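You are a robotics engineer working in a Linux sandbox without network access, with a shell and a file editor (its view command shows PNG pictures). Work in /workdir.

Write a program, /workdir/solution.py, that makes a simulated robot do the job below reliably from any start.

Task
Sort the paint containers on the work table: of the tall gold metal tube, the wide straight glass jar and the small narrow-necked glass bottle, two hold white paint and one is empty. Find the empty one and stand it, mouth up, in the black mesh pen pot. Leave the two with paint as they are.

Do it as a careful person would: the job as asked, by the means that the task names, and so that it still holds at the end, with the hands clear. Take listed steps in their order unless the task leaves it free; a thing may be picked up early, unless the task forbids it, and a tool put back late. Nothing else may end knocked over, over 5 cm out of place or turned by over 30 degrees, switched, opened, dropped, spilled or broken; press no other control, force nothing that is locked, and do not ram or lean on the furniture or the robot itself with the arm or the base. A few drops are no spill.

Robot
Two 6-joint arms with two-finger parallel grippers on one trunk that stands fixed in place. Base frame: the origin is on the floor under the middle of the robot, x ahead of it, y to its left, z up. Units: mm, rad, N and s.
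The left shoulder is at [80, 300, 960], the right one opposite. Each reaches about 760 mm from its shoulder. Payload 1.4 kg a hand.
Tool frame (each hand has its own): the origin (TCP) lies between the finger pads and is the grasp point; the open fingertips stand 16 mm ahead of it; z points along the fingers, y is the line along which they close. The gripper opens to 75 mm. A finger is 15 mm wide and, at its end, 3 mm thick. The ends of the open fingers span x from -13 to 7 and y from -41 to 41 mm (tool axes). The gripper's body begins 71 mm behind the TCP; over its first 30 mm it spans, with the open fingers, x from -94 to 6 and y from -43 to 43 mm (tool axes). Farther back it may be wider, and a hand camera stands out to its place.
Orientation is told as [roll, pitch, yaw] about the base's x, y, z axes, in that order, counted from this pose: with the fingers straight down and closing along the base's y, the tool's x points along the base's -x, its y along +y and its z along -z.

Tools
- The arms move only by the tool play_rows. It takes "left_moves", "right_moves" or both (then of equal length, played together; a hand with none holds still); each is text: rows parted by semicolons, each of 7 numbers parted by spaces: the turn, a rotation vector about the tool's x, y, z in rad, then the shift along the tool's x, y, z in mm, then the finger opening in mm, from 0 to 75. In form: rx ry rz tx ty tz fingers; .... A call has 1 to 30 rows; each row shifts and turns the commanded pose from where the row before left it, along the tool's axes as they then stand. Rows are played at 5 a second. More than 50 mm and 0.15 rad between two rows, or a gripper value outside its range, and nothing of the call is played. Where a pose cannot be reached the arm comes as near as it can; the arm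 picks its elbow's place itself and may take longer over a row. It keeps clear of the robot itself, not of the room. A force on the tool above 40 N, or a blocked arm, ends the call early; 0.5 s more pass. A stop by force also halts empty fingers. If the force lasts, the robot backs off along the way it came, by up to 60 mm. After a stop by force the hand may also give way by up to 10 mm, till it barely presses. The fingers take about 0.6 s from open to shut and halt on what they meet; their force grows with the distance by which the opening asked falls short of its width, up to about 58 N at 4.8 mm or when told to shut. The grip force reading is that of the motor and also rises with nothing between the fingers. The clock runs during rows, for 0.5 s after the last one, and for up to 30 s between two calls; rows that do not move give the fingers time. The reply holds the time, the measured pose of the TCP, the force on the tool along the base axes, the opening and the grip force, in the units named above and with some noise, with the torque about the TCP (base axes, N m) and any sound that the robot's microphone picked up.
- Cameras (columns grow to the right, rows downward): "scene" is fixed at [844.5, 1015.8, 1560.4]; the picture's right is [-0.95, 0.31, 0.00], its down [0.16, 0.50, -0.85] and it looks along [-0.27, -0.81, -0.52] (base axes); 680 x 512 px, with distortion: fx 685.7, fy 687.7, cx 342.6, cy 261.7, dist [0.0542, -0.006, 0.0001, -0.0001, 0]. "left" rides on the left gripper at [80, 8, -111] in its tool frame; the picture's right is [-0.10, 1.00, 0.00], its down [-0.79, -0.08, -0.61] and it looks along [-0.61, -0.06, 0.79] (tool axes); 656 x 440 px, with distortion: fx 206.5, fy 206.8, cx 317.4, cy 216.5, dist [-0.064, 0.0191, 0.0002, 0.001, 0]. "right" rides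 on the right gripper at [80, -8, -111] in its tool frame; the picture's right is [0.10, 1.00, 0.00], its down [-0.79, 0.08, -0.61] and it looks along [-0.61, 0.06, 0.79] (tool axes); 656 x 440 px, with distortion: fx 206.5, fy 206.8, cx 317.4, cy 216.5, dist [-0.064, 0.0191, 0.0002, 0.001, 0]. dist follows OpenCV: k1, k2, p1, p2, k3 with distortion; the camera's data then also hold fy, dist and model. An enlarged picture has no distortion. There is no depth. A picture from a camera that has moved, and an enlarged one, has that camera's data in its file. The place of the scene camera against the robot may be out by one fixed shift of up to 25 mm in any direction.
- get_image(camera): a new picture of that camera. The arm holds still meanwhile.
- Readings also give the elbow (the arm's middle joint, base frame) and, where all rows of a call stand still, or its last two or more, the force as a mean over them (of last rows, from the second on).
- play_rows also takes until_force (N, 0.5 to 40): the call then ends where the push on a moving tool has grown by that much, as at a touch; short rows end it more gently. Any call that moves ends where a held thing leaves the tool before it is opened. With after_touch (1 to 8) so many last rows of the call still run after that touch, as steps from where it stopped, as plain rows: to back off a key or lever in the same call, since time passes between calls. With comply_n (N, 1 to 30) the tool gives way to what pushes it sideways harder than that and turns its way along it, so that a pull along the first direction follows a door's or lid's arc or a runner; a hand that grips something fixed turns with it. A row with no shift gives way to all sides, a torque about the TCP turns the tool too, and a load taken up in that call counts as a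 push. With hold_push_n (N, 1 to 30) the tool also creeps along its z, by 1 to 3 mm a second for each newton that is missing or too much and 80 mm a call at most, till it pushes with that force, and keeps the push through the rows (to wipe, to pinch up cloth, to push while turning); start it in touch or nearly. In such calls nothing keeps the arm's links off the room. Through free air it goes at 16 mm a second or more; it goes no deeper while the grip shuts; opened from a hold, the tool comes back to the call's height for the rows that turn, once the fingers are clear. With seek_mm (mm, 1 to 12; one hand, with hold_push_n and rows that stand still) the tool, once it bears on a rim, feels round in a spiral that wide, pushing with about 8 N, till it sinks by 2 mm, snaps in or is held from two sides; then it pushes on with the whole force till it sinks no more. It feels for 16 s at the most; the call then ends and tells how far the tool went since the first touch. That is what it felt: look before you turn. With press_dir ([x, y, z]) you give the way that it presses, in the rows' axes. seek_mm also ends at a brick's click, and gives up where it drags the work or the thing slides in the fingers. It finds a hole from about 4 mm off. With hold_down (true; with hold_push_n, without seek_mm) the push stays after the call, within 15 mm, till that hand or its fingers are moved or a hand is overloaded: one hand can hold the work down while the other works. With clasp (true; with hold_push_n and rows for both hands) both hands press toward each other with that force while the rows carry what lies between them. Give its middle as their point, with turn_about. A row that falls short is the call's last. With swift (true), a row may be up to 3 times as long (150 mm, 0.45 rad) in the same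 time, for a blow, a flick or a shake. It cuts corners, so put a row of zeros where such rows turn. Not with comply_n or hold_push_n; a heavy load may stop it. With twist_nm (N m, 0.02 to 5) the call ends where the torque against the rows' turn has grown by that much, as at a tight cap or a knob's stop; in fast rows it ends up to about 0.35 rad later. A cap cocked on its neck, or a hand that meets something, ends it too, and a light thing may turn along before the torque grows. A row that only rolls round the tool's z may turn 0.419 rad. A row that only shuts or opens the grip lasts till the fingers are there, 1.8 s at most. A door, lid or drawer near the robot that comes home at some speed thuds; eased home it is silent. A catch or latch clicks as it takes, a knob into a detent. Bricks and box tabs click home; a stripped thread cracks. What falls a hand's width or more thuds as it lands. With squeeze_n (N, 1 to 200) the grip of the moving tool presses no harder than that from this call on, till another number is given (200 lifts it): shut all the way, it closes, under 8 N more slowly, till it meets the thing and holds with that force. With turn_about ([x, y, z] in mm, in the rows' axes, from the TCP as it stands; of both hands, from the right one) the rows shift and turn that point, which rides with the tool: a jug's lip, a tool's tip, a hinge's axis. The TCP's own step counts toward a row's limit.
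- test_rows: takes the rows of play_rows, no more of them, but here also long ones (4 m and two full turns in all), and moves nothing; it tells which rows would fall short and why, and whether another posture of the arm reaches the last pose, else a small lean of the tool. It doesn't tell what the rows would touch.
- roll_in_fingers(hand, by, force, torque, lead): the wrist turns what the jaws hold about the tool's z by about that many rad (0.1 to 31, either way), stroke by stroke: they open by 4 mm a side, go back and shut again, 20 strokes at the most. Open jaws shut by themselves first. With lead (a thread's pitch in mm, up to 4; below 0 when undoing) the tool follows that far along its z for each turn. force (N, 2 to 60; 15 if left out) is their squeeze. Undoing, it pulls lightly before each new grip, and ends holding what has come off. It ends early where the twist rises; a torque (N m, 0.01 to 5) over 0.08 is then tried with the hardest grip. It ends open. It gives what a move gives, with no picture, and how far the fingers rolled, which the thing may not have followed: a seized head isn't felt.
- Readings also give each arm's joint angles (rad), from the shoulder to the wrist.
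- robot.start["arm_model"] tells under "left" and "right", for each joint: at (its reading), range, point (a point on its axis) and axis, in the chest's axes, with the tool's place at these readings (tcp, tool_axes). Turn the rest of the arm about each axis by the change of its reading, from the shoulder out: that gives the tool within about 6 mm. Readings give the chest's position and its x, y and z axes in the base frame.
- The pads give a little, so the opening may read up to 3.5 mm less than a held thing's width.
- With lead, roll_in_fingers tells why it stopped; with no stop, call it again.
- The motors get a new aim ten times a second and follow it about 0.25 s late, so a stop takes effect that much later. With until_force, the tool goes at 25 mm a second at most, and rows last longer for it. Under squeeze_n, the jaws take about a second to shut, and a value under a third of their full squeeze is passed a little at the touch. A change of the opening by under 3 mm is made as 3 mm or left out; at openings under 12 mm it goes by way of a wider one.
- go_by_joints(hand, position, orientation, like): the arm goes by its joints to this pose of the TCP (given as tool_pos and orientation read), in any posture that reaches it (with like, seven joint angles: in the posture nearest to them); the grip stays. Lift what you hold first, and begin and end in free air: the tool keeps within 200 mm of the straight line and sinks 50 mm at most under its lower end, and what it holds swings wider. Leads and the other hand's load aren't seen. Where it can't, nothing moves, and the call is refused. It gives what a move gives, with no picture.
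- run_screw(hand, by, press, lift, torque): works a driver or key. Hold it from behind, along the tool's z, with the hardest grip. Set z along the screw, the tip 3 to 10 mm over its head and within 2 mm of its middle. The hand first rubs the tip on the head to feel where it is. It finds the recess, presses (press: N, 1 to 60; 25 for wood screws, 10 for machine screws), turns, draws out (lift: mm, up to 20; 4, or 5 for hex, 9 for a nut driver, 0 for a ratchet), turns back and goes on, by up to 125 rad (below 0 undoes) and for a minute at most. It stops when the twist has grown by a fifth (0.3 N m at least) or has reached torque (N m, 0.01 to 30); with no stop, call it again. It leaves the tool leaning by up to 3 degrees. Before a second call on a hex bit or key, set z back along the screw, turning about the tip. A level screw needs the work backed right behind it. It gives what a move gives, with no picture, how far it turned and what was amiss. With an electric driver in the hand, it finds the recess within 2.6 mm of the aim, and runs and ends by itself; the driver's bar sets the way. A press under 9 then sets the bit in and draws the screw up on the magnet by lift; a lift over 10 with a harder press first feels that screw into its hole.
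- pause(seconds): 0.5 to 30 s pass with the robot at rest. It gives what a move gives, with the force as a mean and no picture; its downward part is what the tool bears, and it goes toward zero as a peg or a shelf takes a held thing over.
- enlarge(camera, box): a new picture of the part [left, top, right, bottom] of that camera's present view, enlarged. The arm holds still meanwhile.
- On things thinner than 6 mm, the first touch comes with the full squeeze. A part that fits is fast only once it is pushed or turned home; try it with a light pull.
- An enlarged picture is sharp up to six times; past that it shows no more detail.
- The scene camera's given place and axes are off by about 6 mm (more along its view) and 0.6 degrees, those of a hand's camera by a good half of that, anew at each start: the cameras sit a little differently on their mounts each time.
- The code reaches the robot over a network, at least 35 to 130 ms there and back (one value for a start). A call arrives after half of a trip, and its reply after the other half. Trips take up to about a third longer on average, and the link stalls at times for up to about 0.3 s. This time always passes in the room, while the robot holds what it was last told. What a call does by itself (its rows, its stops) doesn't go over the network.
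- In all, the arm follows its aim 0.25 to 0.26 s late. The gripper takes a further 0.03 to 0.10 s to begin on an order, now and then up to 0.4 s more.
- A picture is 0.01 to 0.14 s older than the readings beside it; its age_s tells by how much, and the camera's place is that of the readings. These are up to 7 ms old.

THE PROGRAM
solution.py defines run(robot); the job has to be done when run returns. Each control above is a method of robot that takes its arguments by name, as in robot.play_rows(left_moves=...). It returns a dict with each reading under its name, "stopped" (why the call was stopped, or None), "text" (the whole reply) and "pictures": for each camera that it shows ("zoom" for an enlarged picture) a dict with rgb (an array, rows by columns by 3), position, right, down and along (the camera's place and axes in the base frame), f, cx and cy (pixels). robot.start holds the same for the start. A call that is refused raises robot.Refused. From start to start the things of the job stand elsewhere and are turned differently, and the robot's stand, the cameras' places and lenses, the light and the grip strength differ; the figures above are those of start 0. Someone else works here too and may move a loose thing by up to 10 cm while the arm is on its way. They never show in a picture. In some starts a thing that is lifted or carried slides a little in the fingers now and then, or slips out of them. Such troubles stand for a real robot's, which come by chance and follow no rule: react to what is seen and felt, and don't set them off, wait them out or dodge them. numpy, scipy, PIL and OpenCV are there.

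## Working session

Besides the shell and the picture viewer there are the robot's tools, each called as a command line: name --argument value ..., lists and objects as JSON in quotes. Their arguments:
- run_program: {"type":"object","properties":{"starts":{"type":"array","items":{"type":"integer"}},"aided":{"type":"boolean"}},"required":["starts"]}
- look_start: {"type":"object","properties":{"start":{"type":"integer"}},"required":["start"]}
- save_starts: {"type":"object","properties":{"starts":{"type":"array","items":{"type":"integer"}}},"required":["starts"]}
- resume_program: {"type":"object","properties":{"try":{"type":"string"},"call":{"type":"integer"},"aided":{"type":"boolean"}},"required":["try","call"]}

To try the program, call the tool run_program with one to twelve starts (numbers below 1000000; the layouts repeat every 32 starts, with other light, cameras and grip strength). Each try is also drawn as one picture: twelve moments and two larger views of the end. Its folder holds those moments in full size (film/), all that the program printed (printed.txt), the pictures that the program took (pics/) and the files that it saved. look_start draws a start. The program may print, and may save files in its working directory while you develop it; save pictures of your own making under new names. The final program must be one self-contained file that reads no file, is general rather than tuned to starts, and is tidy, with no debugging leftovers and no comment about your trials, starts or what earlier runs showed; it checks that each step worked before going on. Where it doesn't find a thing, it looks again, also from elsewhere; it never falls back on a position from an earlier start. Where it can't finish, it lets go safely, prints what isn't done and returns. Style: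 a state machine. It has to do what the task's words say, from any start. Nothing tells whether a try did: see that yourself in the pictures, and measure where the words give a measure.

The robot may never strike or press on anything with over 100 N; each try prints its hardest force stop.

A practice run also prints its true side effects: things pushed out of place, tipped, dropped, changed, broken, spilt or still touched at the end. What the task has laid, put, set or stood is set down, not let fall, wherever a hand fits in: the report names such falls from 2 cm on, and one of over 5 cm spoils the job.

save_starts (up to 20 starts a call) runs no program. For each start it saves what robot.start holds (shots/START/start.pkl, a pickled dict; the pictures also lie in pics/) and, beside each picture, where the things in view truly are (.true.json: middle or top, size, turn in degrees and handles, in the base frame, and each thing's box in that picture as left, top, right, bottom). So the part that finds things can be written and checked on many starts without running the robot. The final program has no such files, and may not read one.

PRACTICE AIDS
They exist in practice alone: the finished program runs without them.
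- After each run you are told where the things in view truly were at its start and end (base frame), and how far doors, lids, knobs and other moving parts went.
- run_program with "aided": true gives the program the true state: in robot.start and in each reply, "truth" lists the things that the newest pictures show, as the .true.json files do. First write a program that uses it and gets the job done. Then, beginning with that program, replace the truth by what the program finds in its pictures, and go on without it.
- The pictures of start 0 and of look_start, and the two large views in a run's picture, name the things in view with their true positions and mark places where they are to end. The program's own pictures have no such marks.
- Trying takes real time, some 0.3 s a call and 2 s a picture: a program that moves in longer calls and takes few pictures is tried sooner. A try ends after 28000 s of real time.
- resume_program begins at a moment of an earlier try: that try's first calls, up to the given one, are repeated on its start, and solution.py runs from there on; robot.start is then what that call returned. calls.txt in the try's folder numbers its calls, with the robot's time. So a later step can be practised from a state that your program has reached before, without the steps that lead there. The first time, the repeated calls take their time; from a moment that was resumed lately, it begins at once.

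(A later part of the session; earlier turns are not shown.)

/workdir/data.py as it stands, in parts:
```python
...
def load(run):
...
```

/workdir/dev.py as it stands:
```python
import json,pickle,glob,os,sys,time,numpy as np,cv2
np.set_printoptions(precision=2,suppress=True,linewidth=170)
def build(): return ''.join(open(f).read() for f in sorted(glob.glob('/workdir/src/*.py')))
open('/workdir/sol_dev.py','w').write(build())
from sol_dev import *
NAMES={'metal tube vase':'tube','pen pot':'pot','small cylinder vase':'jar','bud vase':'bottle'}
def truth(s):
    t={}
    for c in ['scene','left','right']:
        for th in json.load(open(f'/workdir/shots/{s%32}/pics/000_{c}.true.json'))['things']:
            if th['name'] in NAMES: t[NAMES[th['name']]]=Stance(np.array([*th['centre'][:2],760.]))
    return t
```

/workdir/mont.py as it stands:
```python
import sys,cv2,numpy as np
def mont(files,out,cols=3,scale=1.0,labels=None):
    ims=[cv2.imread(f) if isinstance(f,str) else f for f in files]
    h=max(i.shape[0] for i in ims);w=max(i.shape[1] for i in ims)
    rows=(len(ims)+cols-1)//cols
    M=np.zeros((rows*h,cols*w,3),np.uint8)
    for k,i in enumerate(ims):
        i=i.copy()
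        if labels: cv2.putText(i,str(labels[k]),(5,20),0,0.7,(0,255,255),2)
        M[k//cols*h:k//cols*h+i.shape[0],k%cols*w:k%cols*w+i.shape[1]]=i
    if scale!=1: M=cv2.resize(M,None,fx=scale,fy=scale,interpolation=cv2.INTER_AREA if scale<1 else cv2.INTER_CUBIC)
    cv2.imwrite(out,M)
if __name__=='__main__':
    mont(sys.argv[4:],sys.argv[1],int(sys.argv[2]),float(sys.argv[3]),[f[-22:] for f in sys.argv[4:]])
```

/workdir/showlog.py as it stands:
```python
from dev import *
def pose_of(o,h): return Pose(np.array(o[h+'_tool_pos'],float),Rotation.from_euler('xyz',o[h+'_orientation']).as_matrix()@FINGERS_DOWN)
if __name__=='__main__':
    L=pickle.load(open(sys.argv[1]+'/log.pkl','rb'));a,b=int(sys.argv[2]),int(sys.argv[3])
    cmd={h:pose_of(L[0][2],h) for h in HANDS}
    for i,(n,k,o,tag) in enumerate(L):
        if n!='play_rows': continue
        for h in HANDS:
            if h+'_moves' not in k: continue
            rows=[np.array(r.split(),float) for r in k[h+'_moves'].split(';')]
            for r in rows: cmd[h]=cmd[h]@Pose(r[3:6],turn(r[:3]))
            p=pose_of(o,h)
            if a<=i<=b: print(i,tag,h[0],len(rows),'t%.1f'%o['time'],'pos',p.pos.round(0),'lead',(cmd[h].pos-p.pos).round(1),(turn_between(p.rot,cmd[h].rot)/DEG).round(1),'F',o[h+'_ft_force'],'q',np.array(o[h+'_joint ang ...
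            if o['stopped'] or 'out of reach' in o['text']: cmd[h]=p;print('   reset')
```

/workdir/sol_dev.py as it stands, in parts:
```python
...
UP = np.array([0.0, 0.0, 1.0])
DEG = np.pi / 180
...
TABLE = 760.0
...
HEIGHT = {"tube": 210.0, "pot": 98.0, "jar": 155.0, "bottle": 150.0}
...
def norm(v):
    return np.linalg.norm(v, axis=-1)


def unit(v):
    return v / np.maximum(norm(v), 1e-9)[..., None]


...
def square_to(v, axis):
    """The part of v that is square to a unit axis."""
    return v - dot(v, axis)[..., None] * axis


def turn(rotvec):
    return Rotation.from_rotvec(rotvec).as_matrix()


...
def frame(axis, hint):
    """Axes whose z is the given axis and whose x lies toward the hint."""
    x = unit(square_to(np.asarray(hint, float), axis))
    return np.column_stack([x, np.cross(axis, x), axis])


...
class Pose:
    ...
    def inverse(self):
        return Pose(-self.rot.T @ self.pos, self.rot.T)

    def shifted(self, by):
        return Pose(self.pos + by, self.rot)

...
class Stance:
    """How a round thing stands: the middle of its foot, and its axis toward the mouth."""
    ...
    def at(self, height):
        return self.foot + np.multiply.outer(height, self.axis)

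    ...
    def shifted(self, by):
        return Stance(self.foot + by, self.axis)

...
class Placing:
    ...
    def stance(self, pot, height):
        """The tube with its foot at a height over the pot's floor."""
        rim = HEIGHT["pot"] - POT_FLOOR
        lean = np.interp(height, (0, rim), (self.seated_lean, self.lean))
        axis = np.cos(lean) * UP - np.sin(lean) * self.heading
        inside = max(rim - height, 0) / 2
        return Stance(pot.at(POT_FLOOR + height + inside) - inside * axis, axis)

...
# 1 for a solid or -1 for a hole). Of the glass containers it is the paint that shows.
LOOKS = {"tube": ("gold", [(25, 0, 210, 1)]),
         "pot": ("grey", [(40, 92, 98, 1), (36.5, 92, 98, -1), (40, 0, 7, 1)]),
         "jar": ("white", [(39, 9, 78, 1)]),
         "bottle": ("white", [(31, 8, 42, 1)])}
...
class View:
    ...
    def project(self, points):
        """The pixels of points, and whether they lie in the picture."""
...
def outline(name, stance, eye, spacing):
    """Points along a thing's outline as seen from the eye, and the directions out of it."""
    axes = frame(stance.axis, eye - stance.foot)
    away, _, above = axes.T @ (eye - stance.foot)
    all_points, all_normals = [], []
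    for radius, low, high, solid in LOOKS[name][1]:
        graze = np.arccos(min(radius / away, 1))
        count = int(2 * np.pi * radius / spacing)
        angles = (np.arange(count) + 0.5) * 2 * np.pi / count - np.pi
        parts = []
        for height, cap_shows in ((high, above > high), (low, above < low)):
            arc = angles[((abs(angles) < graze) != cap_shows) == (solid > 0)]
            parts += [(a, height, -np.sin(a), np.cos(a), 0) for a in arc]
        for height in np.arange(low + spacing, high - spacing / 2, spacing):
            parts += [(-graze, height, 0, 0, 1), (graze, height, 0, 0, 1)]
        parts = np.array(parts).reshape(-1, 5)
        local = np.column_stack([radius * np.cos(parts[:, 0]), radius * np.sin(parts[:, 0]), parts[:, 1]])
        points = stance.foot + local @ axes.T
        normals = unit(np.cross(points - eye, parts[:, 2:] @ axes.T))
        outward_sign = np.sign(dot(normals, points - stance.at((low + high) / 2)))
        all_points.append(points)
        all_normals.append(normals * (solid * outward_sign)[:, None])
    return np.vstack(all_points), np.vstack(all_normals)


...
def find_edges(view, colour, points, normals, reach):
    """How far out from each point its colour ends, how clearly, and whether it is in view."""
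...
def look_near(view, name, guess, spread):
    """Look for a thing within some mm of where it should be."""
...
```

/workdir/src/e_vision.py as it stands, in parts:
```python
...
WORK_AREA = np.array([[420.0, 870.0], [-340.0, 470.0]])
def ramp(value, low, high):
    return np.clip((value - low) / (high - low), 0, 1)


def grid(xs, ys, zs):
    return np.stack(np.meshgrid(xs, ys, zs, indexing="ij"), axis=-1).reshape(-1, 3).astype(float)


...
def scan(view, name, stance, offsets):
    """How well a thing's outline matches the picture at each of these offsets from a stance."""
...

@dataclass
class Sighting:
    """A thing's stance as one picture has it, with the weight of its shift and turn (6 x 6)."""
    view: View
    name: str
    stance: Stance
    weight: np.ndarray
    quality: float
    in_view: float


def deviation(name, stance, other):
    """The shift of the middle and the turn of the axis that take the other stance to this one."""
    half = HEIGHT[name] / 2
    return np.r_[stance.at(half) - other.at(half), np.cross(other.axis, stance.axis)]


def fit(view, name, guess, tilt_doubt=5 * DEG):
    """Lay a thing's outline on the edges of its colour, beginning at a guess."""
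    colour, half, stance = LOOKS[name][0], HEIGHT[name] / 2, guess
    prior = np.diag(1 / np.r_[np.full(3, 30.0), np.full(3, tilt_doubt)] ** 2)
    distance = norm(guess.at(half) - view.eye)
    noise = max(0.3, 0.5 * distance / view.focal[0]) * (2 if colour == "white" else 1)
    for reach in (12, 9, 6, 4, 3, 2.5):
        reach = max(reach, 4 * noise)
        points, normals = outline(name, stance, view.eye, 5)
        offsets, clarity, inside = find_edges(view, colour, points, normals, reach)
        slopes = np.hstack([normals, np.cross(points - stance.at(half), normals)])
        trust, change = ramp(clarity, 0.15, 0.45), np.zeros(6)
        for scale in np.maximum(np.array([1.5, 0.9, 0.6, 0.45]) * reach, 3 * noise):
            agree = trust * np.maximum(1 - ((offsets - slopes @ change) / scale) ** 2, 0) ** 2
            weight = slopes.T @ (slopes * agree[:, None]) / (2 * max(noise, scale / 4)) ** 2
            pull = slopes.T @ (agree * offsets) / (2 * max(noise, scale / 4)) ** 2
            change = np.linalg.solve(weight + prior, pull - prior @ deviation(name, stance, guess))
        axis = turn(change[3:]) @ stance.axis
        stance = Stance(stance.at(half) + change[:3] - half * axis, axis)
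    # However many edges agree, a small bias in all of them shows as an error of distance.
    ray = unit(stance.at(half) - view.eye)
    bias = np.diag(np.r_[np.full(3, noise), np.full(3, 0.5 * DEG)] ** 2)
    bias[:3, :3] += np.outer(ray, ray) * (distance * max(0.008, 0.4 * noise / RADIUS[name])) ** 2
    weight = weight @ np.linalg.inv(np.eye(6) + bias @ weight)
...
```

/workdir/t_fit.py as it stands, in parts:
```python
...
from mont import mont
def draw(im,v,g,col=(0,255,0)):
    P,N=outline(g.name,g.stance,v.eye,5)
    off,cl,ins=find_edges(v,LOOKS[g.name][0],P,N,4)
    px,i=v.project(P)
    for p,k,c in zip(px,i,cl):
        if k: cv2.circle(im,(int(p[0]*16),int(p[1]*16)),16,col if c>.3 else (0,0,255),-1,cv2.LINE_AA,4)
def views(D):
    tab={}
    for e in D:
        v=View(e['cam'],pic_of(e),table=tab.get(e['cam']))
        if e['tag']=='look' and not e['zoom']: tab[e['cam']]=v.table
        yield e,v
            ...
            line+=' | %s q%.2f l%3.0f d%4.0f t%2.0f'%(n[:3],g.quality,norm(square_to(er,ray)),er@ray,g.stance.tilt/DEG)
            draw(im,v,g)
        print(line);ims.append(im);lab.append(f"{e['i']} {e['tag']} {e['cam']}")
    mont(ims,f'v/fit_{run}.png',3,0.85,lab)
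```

View /workdir/v/fit_006_start1.png

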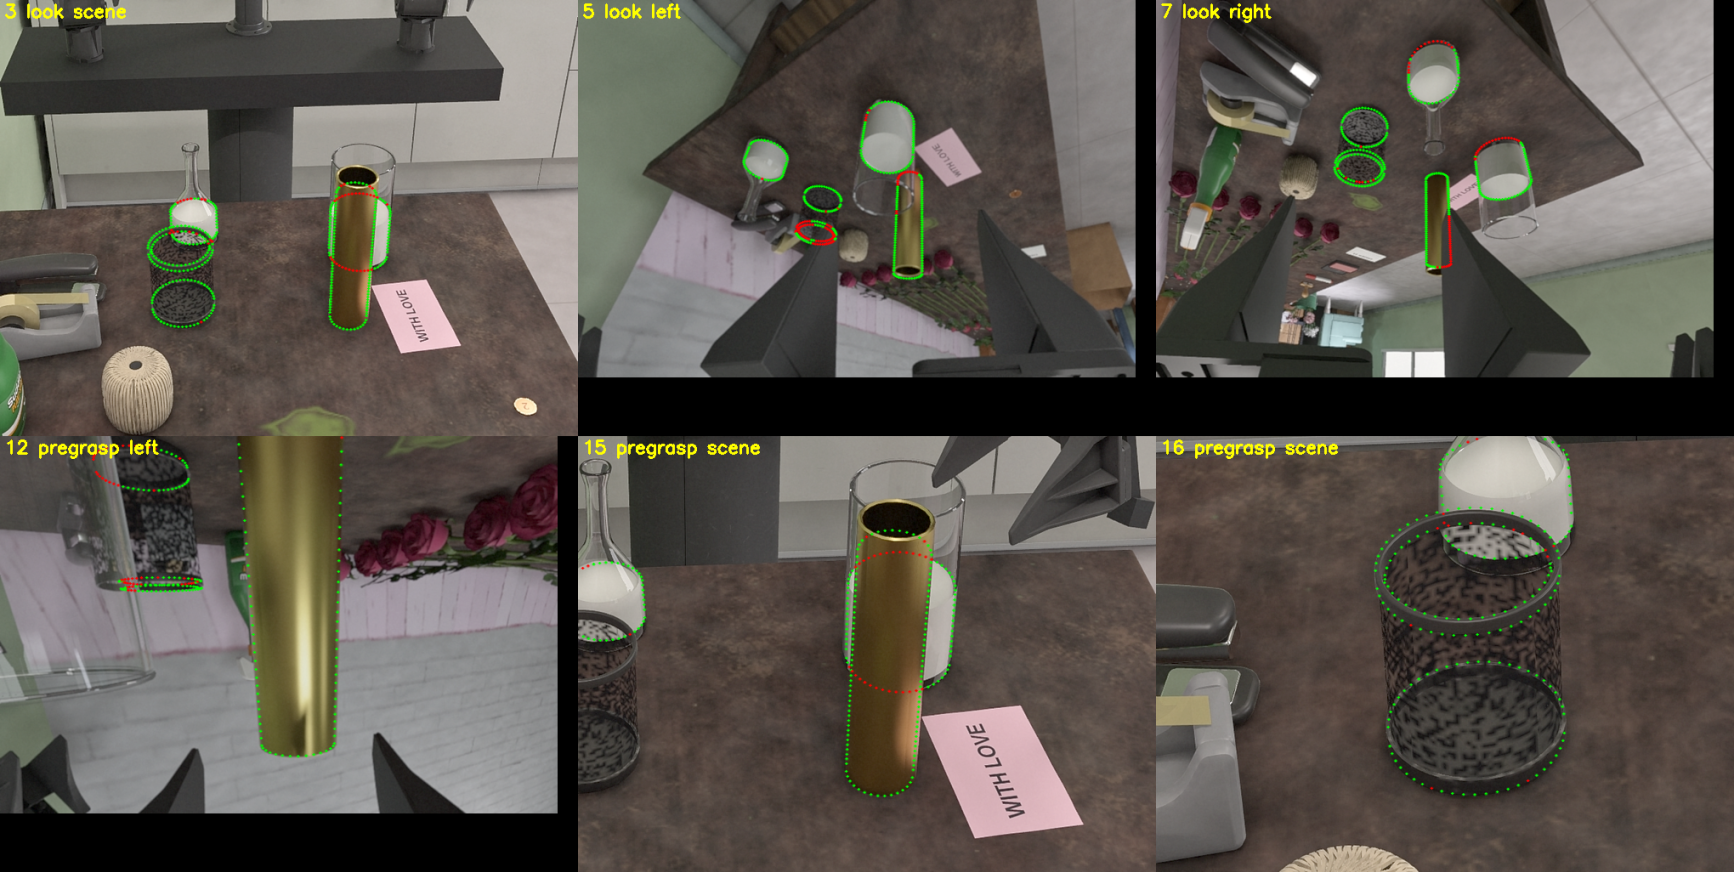

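```bash
cd /workdir; python - <<'E'
s=open('src/e_vision.py').read()
s=s.replace('''LOOKS = {"tube": ("gold", [(25, 0, 210, 1)]),''','''LOOKS = {"tube": ("gold", [(25, 0, 210, 1), (22.5, 209, 210, -1)]),''')
s=s.replace('''    for radius, low, high, solid in LOOKS[name][1]:
        graze''','''    for radius, low, high, solid in LOOKS[name][1]:
        if solid < 0 and above < high + 0.1 * away:
            continue
        graze''')
open('src/e_vision.py','w').write(s)
E
cat > t_cal.py <<'E'
from t_fit import *
import sol_dev
# mean edge offset for each part of the outline, with the depth and the axis held at the truth
R={}
for run in sorted(glob.glob('runs/006*'))+sorted(glob.glob('runs/005*')):
    run=run[5:]
    for e,v in views(load(run)):
        if not e['zoom'] or e['tag'] not in('look','pregrasp'): continue
        for n in LOOKS:
            T=e['T'].get(n)
            if T is None or not v.project(T.at(np.array([20.,80])))[1].any(): continue
            g=look_near(v,n,T,40)
            if g is None or g.quality<(.45 if n=='pot' else .6): continue
            h=HEIGHT[n]/2 if n in('tube','pot') else 35.
            ray=unit(g.stance.at(h)-v.eye);c=v.eye+ray*norm(T.at(h)-v.eye)
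            ax=turn(np.cross(unit(T.at(h)-v.eye),ray))@UP
            # keep the roll about the ray of the fit
            r=np.cross(ax,g.stance.axis)@ray/max(1-(ax@ray)**2,.2);ax=turn(r*ray)@ax
            st=Stance(c-h*ax,ax)
            P,N=outline(n,st,v.eye,4);off,cl,ins=find_edges(v,LOOKS[n][0],P,N,5)
            hh=(P-st.foot)@ax;rr=norm(square_to(P-st.foot,ax));sd=np.cross(ray,ax);sd=unit(sd)
            side=abs(N@sd)>.9;ok=cl>.3
            def med(m): return np.median(off[m&ok]) if (m&ok).sum()>=3 else np.nan
            r0,lo,hi,_=LOOKS[n][1][0];outer=rr>r0-1
            lo=min(p[1] for p in LOOKS[n][1])
            wid=(med(side&outer&(N@sd>0))+med(side&outer&(N@sd<0)))/2
            up=N@unit(square_to(ax,ray))
            top=med(outer&(hh>hi-1)&(up>.8));bot=med(outer&(hh<lo+1)&(up<-.8));hole=med(~outer&(up>.8));hole2=med(~outer&(up<-.8))
            R.setdefault((n,'scene' if e['cam']=='scene' else 'hand' if e['tag']=='look' else 'own'),[]).append((wid,top+bot,top,bot,hole,hole2,norm(c-v.eye)/v.focal[0]))
for k,a in sorted(R.items()):
    a=np.array(a);print(k,len(a),'med',np.nanmedian(a,0),'sd',np.nanstd(a,0))
E
python t_cal.py 2>&1 | grep -v -i warn
```

```text
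  a=np.array(a);print(k,len(a),'med',np.nanmedian(a,0),'sd',np.nanstd(a,0))
  var = nanvar(a, axis=axis, dtype=dtype, out=out, ddof=ddof,
('bottle', 'hand') 21 med [ 2.16 -0.5  -0.51  0.7    nan   nan  1.52] sd [0.56 1.42 1.09 1.07  nan  nan 0.21]
('bottle', 'own') 2 med [-1.51   nan -0.37   nan   nan   nan  0.83] sd [0.12  nan 0.27  nan  nan  nan 0.  ]
('bottle', 'scene') 17 med [ 2.93  0.65 -0.35  1.15   nan   nan  0.68] sd [0.62 2.16 1.78 1.22  nan  nan 0.35]
('jar', 'hand') 16 med [ 0.4  -1.57 -0.77 -0.77   nan   nan  1.4 ] sd [1.53 1.06 1.14 0.74  nan  nan 0.24]
('jar', 'scene') 8 med [ 1.78 -1.42  1.77 -0.67   nan   nan  1.1 ] sd [1.23 2.16 1.42 2.4   nan  nan 0.24]
('pot', 'hand') 14 med [ 1.06 -2.02 -0.97 -0.96 -1.64  0.65  1.74] sd [0.48 1.02 0.7  0.68 0.54 1.1  0.15]
('pot', 'scene') 18 med [ 1.13  1.17  0.44  0.6  -0.1  -0.88  0.56] sd [0.27 1.34 0.58 1.08 2.69 0.78 0.33]
('tube', 'hand') 12 med [-1.75 -1.82 -2.58  0.19  0.42  2.67  1.48] sd [0.45 2.59 3.25 2.87 1.91 4.74 0.2 ]
('tube', 'own') 11 med [-1.25   nan -4.7    nan   nan   nan  0.53] sd [0.78  nan 0.99  nan  nan  nan 0.01]
('tube', 'scene') 17 med [-1.14  1.05 -0.35  0.28  1.75  2.26  0.59] sd [0.38 1.19 2.07 0.92 2.24 1.8  0.31]
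```

```bash
cd /workdir; python - <<'E'
s=open('src/e_vision.py').read()
a=s.index('@dataclass\nclass Sighting')
s=s[:a]+'''@dataclass
class Sighting:
    """A thing's stance as one picture has it, with the weight of its shift and turn (6 x 6)."""
    stance: Stance
    weight: np.ndarray
    quality: float


def deviation(name, stance, other):
    """The shift of the middle and the turn of the axis that take the other stance to this one."""
    half = HEIGHT[name] / 2
    return np.r_[stance.at(half) - other.at(half), np.cross(other.axis, stance.axis)]


def edge_biases(stance, eye, points, normals):
    """Ways in which light and blur may shift whole stretches of an outline, one a column."""
    across = unit(np.cross(stance.axis, eye - stance.foot))
    sideways, endways = normals @ across, normals @ unit(np.cross(eye - stance.foot, across))
    height = (points - stance.foot) @ stance.axis
    share = (height - height.min()) / np.ptp(height)
    columns = [np.ones(len(points))]
    for sign in (-1, 1):
        side = np.maximum(sign * sideways, 0)
        columns += [side * share, side * (1 - share), 1.5 * np.maximum(sign * endways, 0)]
    return np.column_stack(columns)


def fit(view, name, guess):
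    """Lay a thing's outline on the edges of its colour, beginning at a guess."""
    colour, half, stance = LOOKS[name][0], HEIGHT[name] / 2, guess
    pixel = norm(guess.at(half) - view.eye) / view.focal[0]
    noise = (0.4 + 0.3 * pixel) * (2 if colour == "white" else 1)
    prior = np.diag(1 / np.r_[np.full(3, 30.0), np.full(3, 5 * DEG), np.full(7, noise)] ** 2)
    for reach in np.maximum((12, 9, 6, 4, 3, 3), 4 * noise):
        points, normals = outline(name, stance, view.eye, 5)
        offsets, clarity, inside = find_edges(view, colour, points, normals, reach)
        slopes = np.hstack([normals, np.cross(points - stance.at(half), normals),
                            edge_biases(stance, view.eye, points, normals)])
        trust, change = ramp(clarity, 0.15, 0.45), np.zeros(13)
        drift = np.r_[deviation(name, stance, guess), np.zeros(7)]
        for scale in np.maximum(np.array([1.5, 0.9, 0.6, 0.45]) * reach, 3 * noise):
            agree = trust * np.maximum(1 - ((offsets - slopes @ change) / scale) ** 2, 0) ** 2
            weighted = slopes.T * agree / (2 * max(noise, scale / 4)) ** 2
            weight = weighted @ slopes
            change = np.linalg.solve(weight + prior, weighted @ offsets - prior @ drift)
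        axis = turn(change[3:6]) @ stance.axis
        stance = Stance(stance.at(half) + change[:3] - half * axis, axis)
    weight = weight[:6, :6] - weight[:6, 6:] @ np.linalg.solve((weight + prior)[6:, 6:], weight[6:, :6])
    return Sighting(stance, weight, agree.sum() / max(inside.sum(), 0.5 * len(points)))


def fit_best(view, name, scored, tries):
    """Sightings at the best few distinct places of (score, stance) pairs, the clearest first."""
    starts = []
    for score, stance in sorted(scored, key=lambda pair: -pair[0]):
        apart = all(norm(square_to(stance.foot - old.foot, unit(old.foot - view.eye))) > 14
                    for old in starts)
        if score > 0.06 and apart and len(starts) < tries:
            starts.append(stance)
    return sorted((fit(view, name, start) for start in starts), key=lambda seen: -seen.quality)


def look_near(view, name, guess, spread):
    """Look for a thing within some mm of where it should be."""
    ray = unit(guess.at(HEIGHT[name] / 2) - view.eye)
    steps = 4 * np.arange(-(spread // 4), spread // 4 + 1)
    offsets = grid(steps, steps, (-spread / 2, 0, spread / 2)) @ frame(ray, guess.axis).T
    scores = scan(view, name, guess, offsets)
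    return fit_best(view, name, [(scores[i], guess.shifted(offsets[i]))
                                 for i in np.argsort(-scores)[:40]], 2)


def look_all_over(view, name):
    """Look for a thing that stands anywhere in the work area."""
    steps, scored = np.arange(-42, 43, 6), []
    offsets = grid(steps, steps, (-18, 0, 18))
    for foot in grid(*(np.arange(low + 45, high, 90) for low, high in WORK_AREA), [TABLE]):
        if view.project(foot + np.vstack([offsets[::37], offsets[::37] + HEIGHT[name] * UP]))[1].any():
            scores = scan(view, name, Stance(foot), offsets)
            scored.append((scores.max(), Stance(foot + offsets[scores.argmax()])))
    return fit_best(view, name, scored, 4)
'''
s=s.replace('''LOOKS = {"tube": ("gold", [(25, 0, 210, 1), (22.5, 209, 210, -1)]),
         "pot": ("grey", [(40, 92, 98, 1), (36.5, 92, 98, -1), (40, 0, 7, 1)]),
         "jar": ("white", [(39, 9, 78, 1)]),
         "bottle": ("white", [(31, 8, 42, 1)])}''','''LOOKS = {"tube": ("gold", [(23.7, 0, 210, 1), (22, 209, 210, -1)]),
         "pot": ("grey", [(41, 92, 98, 1), (36.5, 92, 98, -1), (40.5, 0, 7, 1)]),
         "jar": ("white", [(40, 10, 78, 1)]),
         "bottle": ("white", [(33, 9, 41, 1)])}''')
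open('src/e_vision.py','w').write(s)
s=open('t_fit.py').read()
s=s.replace("g=look_near(v,n,T,40)\n","g=(look_near(v,n,T,40)+[None])[0]\n").replace("draw(im,v,g)\n        print","draw(im,v,n,g.stance)\n        print")
s=s.replace("def draw(im,v,g,col=(0,255,0)):\n    P,N=outline(g.name,g.stance,v.eye,5)\n    off,cl,ins=find_edges(v,LOOKS[g.name][0],P,N,4)","def draw(im,v,n,st,col=(0,255,0)):\n    P,N=outline(n,st,v.eye,5)\n    off,cl,ins=find_edges(v,LOOKS[n][0],P,N,4)")
open('t_fit.py','w').write(s)
E
python t_fit.py look,pregrasp 1 006_start1 006_start2 006_start4 006_start8 006_start18 006_start20 006_start27 006_start36
python - <<'E'
import sys;sys.path.insert(0,'/workdir')
from data import *
D=load('006_start1');c0={}
for e in D:
    if e['cam']=='scene' or e['zoom']: continue
    p=e['pic'];c=e['tool'][e['cam']].inverse()@Pose(np.array(p['position']),np.c_[p['right'],p['down'],p['along']])
    print(e['i'],e['tag'],e['cam'],c.pos)
E
```

```text
1  3 look     scene 1 | tub q0.92 l 14 d  26 t 4 | pot q0.75 l 12 d   1 t 2 | jar q0.58 l 14 d -20 t 1 | bot q0.68 l 13 d  12 t 1
1  5 look     left  1 | tub q0.52 l 10 d  -8 t 5 | pot q0.36 l 19 d   7 t 3 | jar q0.84 l 15 d  16 t 5 | bot q0.92 l 23 d  12 t 1
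1  7 look     right 1 | tub q0.56 l 35 d  13 t 4 | pot q0.74 l 35 d   4 t 3 | jar q0.76 l 33 d   1 t 3 | bot q0.71 l 33 d  15 t 2
1 12 pregrasp left  1 | tub q0.97 l 11 d   3 t 4 | pot q0.37 l 22 d  20 t 3 |                        |                       
1 15 pregrasp scene 1 | tub q0.95 l 14 d  -1 t 2 |                        | jar q0.56 l 14 d -13 t 1 | bot q0.74 l 13 d  16 t 1
1 16 pregrasp scene 1 |                        | pot q0.66 l 11 d -12 t 1 |                        | bot q0.72 l 13 d  11 t 3
2  3 look     scene 1 | tub q0.08 l 21 d  20 t 1 | pot q0.54 l 19 d -12 t 1 | jar q0.86 l 15 d   7 t 3 | bot q0.25 l 25 d  21 t 2
2  5 look     left  1 | tub q0.75 l 35 d   1 t 7 | pot q0.18 l 16 d  26 t 6 | jar q0.77 l 52 d  -2 t 3 | bot q0.90 l 21 d -19 t 2
2  7 look     right 1 | tub q0.43 l 31 d  23 t 1 | pot q0.60 l 35 d  14 t 5 | jar q0.64 l 41 d -29 t 4 | bot q0.93 l 27 d  10 t 2
2 12 pregrasp left  1 | tub q0.94 l 30 d  -9 t 6 | pot q0.11 l 33 d -31 t 5 |                        |                       
2 15 pregrasp scene 1 | tub q0.47 l 19 d  -2 t 1 | pot q0.73 l 19 d -21 t 2 |                        | bot q0.96 l 20 d  11 t 1
2 16 pregrasp scene 1 | tub q0.56 l 20 d -10 t 0 | pot q0.71 l 19 d -22 t 2 |                        |                       
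4  3 look     scene 1 | tub q0.85 l  9 d  25 t 2 | pot q0.69 l  9 d  -7 t 1 | jar q0.79 l  7 d   8 t 0 | bot q0.76 l  9 d  -1 t 2
4  5 look     left  1 | tub q0.83 l  7 d  10 t 2 | pot q0.44 l 11 d  14 t 3 | jar q0.78 l  7 d  15 t 2 | bot q0.93 l  8 d  15 t 1
4  7 look     right 1 | tub q0.78 l  6 d  36 t 5 | pot q0.48 l  5 d  17 t 3 | jar q0.43 l  2 d  -7 t 1 | bot q0.86 l  7 d  -5 t 1
4 12 pregrasp left  1 | tub q0.96 l  1 d  -3 t 3 | pot q0.43 l  8 d  17 t 3 |                        | bot q0.74 l  3 d  34 t 6
4 15 pregrasp scene 1 | tub q0.90 l  9 d  12 t 1 | pot q0.67 l  9 d -10 t 2 | jar q0.73 l  7 d   6 t 0 | bot q0.62 l 10 d  13 t 2
4 16 pregrasp scene 1 | tub q0.49 l 10 d  10 t 3 | pot q0.63 l  9 d  -7 t 2 |                        | bot q0.86 l  9 d  -6 t 2
8  3 look     scene 1 | tub q0.55 l  8 d  10 t 1 | pot q0.54 l  8 d  -4 t 1 | jar q0.69 l  7 d   6 t 1 | bot q0.83 l  8 d   0 t 3
8  5 look     left  1 | tub q0.88 l 11 d  15 t 2 | pot q0.36 l 28 d  19 t 4 | jar q0.90 l 17 d  20 t 4 | bot q0.96 l 25 d  14 t 1
8  7 look     right 1 | tub q0.38 l 25 d  21 t 2 | pot q0.68 l 23 d   8 t 4 | jar q0.89 l 20 d  -4 t 3 | bot q0.95 l 19 d  -2 t 1
8 12 pregrasp left  1 | tub q0.97 l 11 d  -2 t 1 | pot q0.43 l 23 d  19 t 1 |                        |                       
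8 15 pregrasp scene 1 | tub q0.64 l  8 d  -1 t 0 |                        | jar q0.65 l  7 d   3 t 1 | bot q0.82 l  8 d  15 t 4
8 16 pregrasp scene 1 |                        | pot q0.54 l  8 d  -6 t 1 |                        |                       
18  3 look     scene 1 | tub q0.45 l 17 d   3 t 1 | pot q0.37 l 17 d -16 t 2 | jar q0.15 l 28 d -20 t 3 | bot q0.37 l 18 d  10 t 1
18  5 look     left  1 | tub q0.63 l 13 d  20 t 4 | pot q0.46 l 33 d  12 t 3 | jar q0.89 l 11 d   9 t 3 | bot q0.90 l 34 d  -6 t 1
18  7 look     right 1 | tub q0.36 l 28 d  22 t 2 | pot q0.79 l 20 d   4 t 3 | jar q0.89 l 26 d   7 t 2 | bot q0.98 l 14 d  -5 t 3
18 13 pregrasp left  1 | tub q0.93 l  7 d  -2 t 4 | pot q0.35 l 71 d  -7 t 7 |                        |                       
18 16 pregrasp scene 1 | tub q0.08 l 60 d  19 t 2 | pot q0.33 l 17 d  -4 t 3 | jar q0.36 l 15 d  15 t 1 |                       
18 17 pregrasp scene 1 |                        | pot q0.65 l 17 d -17 t 2 |                        |                       
20  3 look     scene 1 | tub q0.77 l 34 d  44 t 3 | pot q0.43 l 38 d  32 t 2 | jar q0.96 l 32 d   2 t 2 | bot q0.93 l 39 d  -5 t 1
20  5 look     left  1 | tub q0.63 l 23 d  25 t 7 | pot q0.59 l 19 d  22 t 2 | jar q0.75 l 24 d  18 t 1 | bot q0.94 l 14 d   3 t 2
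20  7 look     right 1 | tub q0.14 l  9 d  35 t 1 | pot q0.74 l 14 d   6 t 2 | jar q0.70 l 12 d -22 t 4 | bot q0.91 l 11 d  -1 t 0
20 12 pregrasp left  1 | tub q0.86 l 13 d   6 t 4 |                        |                        |                       
20 15 pregrasp scene 1 | tub q0.87 l 34 d  -4 t 1 | pot q0.33 l 37 d  26 t 2 | jar q0.91 l 30 d -10 t 5 | bot q0.89 l 38 d  -0 t 2
20 16 pregrasp scene 1 | tub q0.84 l 34 d  -4 t 1 | pot q0.33 l 37 d  19 t 2 |                        |                       
27  3 look     scene 1 | tub q0.65 l 17 d  -3 t 0 | pot q0.30 l 18 d  13 t 2 | jar q0.75 l 17 d  24 t 7 | bot q0.11 l 15 d  19 t 0
27  5 look     left  1 | tub q0.75 l 38 d  -5 t 5 | pot q0.61 l 37 d  12 t 5 | jar q0.83 l 29 d  14 t 4 | bot q0.96 l 30 d  -9 t 1
27  7 look     right 1 | tub q0.66 l  9 d  14 t 2 | pot q0.69 l 10 d   5 t 3 | jar q0.78 l 13 d -18 t 5 | bot q0.87 l 10 d  -9 t 1
27 12 pregrasp left  1 | tub q0.98 l 27 d  -9 t 2 |                        |                        |                       
27 15 pregrasp scene 1 | tub q0.78 l 17 d   5 t 1 | pot q0.70 l 17 d  -8 t 2 |                        |                       
27 16 pregrasp scene 1 | tub q0.76 l 16 d   2 t 1 | pot q0.64 l 17 d  -7 t 2 |                        | bot q0.55 l 15 d  14 t 1
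36  3 look     scene 1 | tub none               | pot q0.09 l 36 d -28 t 8 | jar q0.11 l 11 d  20 t 0 | bot none              
36  5 look     left  1 | tub q0.79 l  6 d  12 t 1 | pot q0.37 l 10 d  13 t 3 | jar q0.76 l  6 d  16 t 1 | bot q0.98 l  8 d  19 t 1
36  7 look     right 1 | tub q0.78 l  8 d  10 t 1 | pot q0.39 l  8 d   8 t 3 | jar q0.43 l  7 d -23 t 1 | bot q0.85 l  9 d  -9 t 2
36 13 pregrasp left  1 | tub q0.96 l  3 d  -1 t 3 | pot q0.44 l  7 d  20 t 3 |                        | bot q0.71 l  2 d  30 t 5
36 16 pregrasp scene 1 | tub q0.71 l 14 d  29 t 0 | pot q0.10 l 56 d  36 t 7 | jar q0.61 l 12 d   6 t 2 | bot q0.33 l 38 d  -1 t 1
36 17 pregrasp scene 1 |                        | pot q0.10 l 55 d  35 t 7 |                        | bot q0.30 l 36 d -22 t 1
0  right [  79.47   -7.83 -111.26]
0  left [  79.99    7.71 -110.64]
4 look left [  80.29    7.83 -110.75]
6 look right [  79.25   -8.13 -110.87]
11 pregrasp left [  80.73    8.18 -110.61]
14 pregrasp right [  79.78   -7.83 -110.32]
21 half left [  80.47    7.85 -110.75]
24 grasp left [  80.37    8.07 -110.8 ]
27 closed left [  80.55    8.03 -110.81]
30 lift left [  80.72    8.14 -110.99]
36 hover left [  80.26    8.03 -110.69]
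38 hover right [  79.69   -7.91 -110.53]
49 down70 left [  80.51    7.83 -110.89]
61 end left [  80.79    8.39 -111.01]
```

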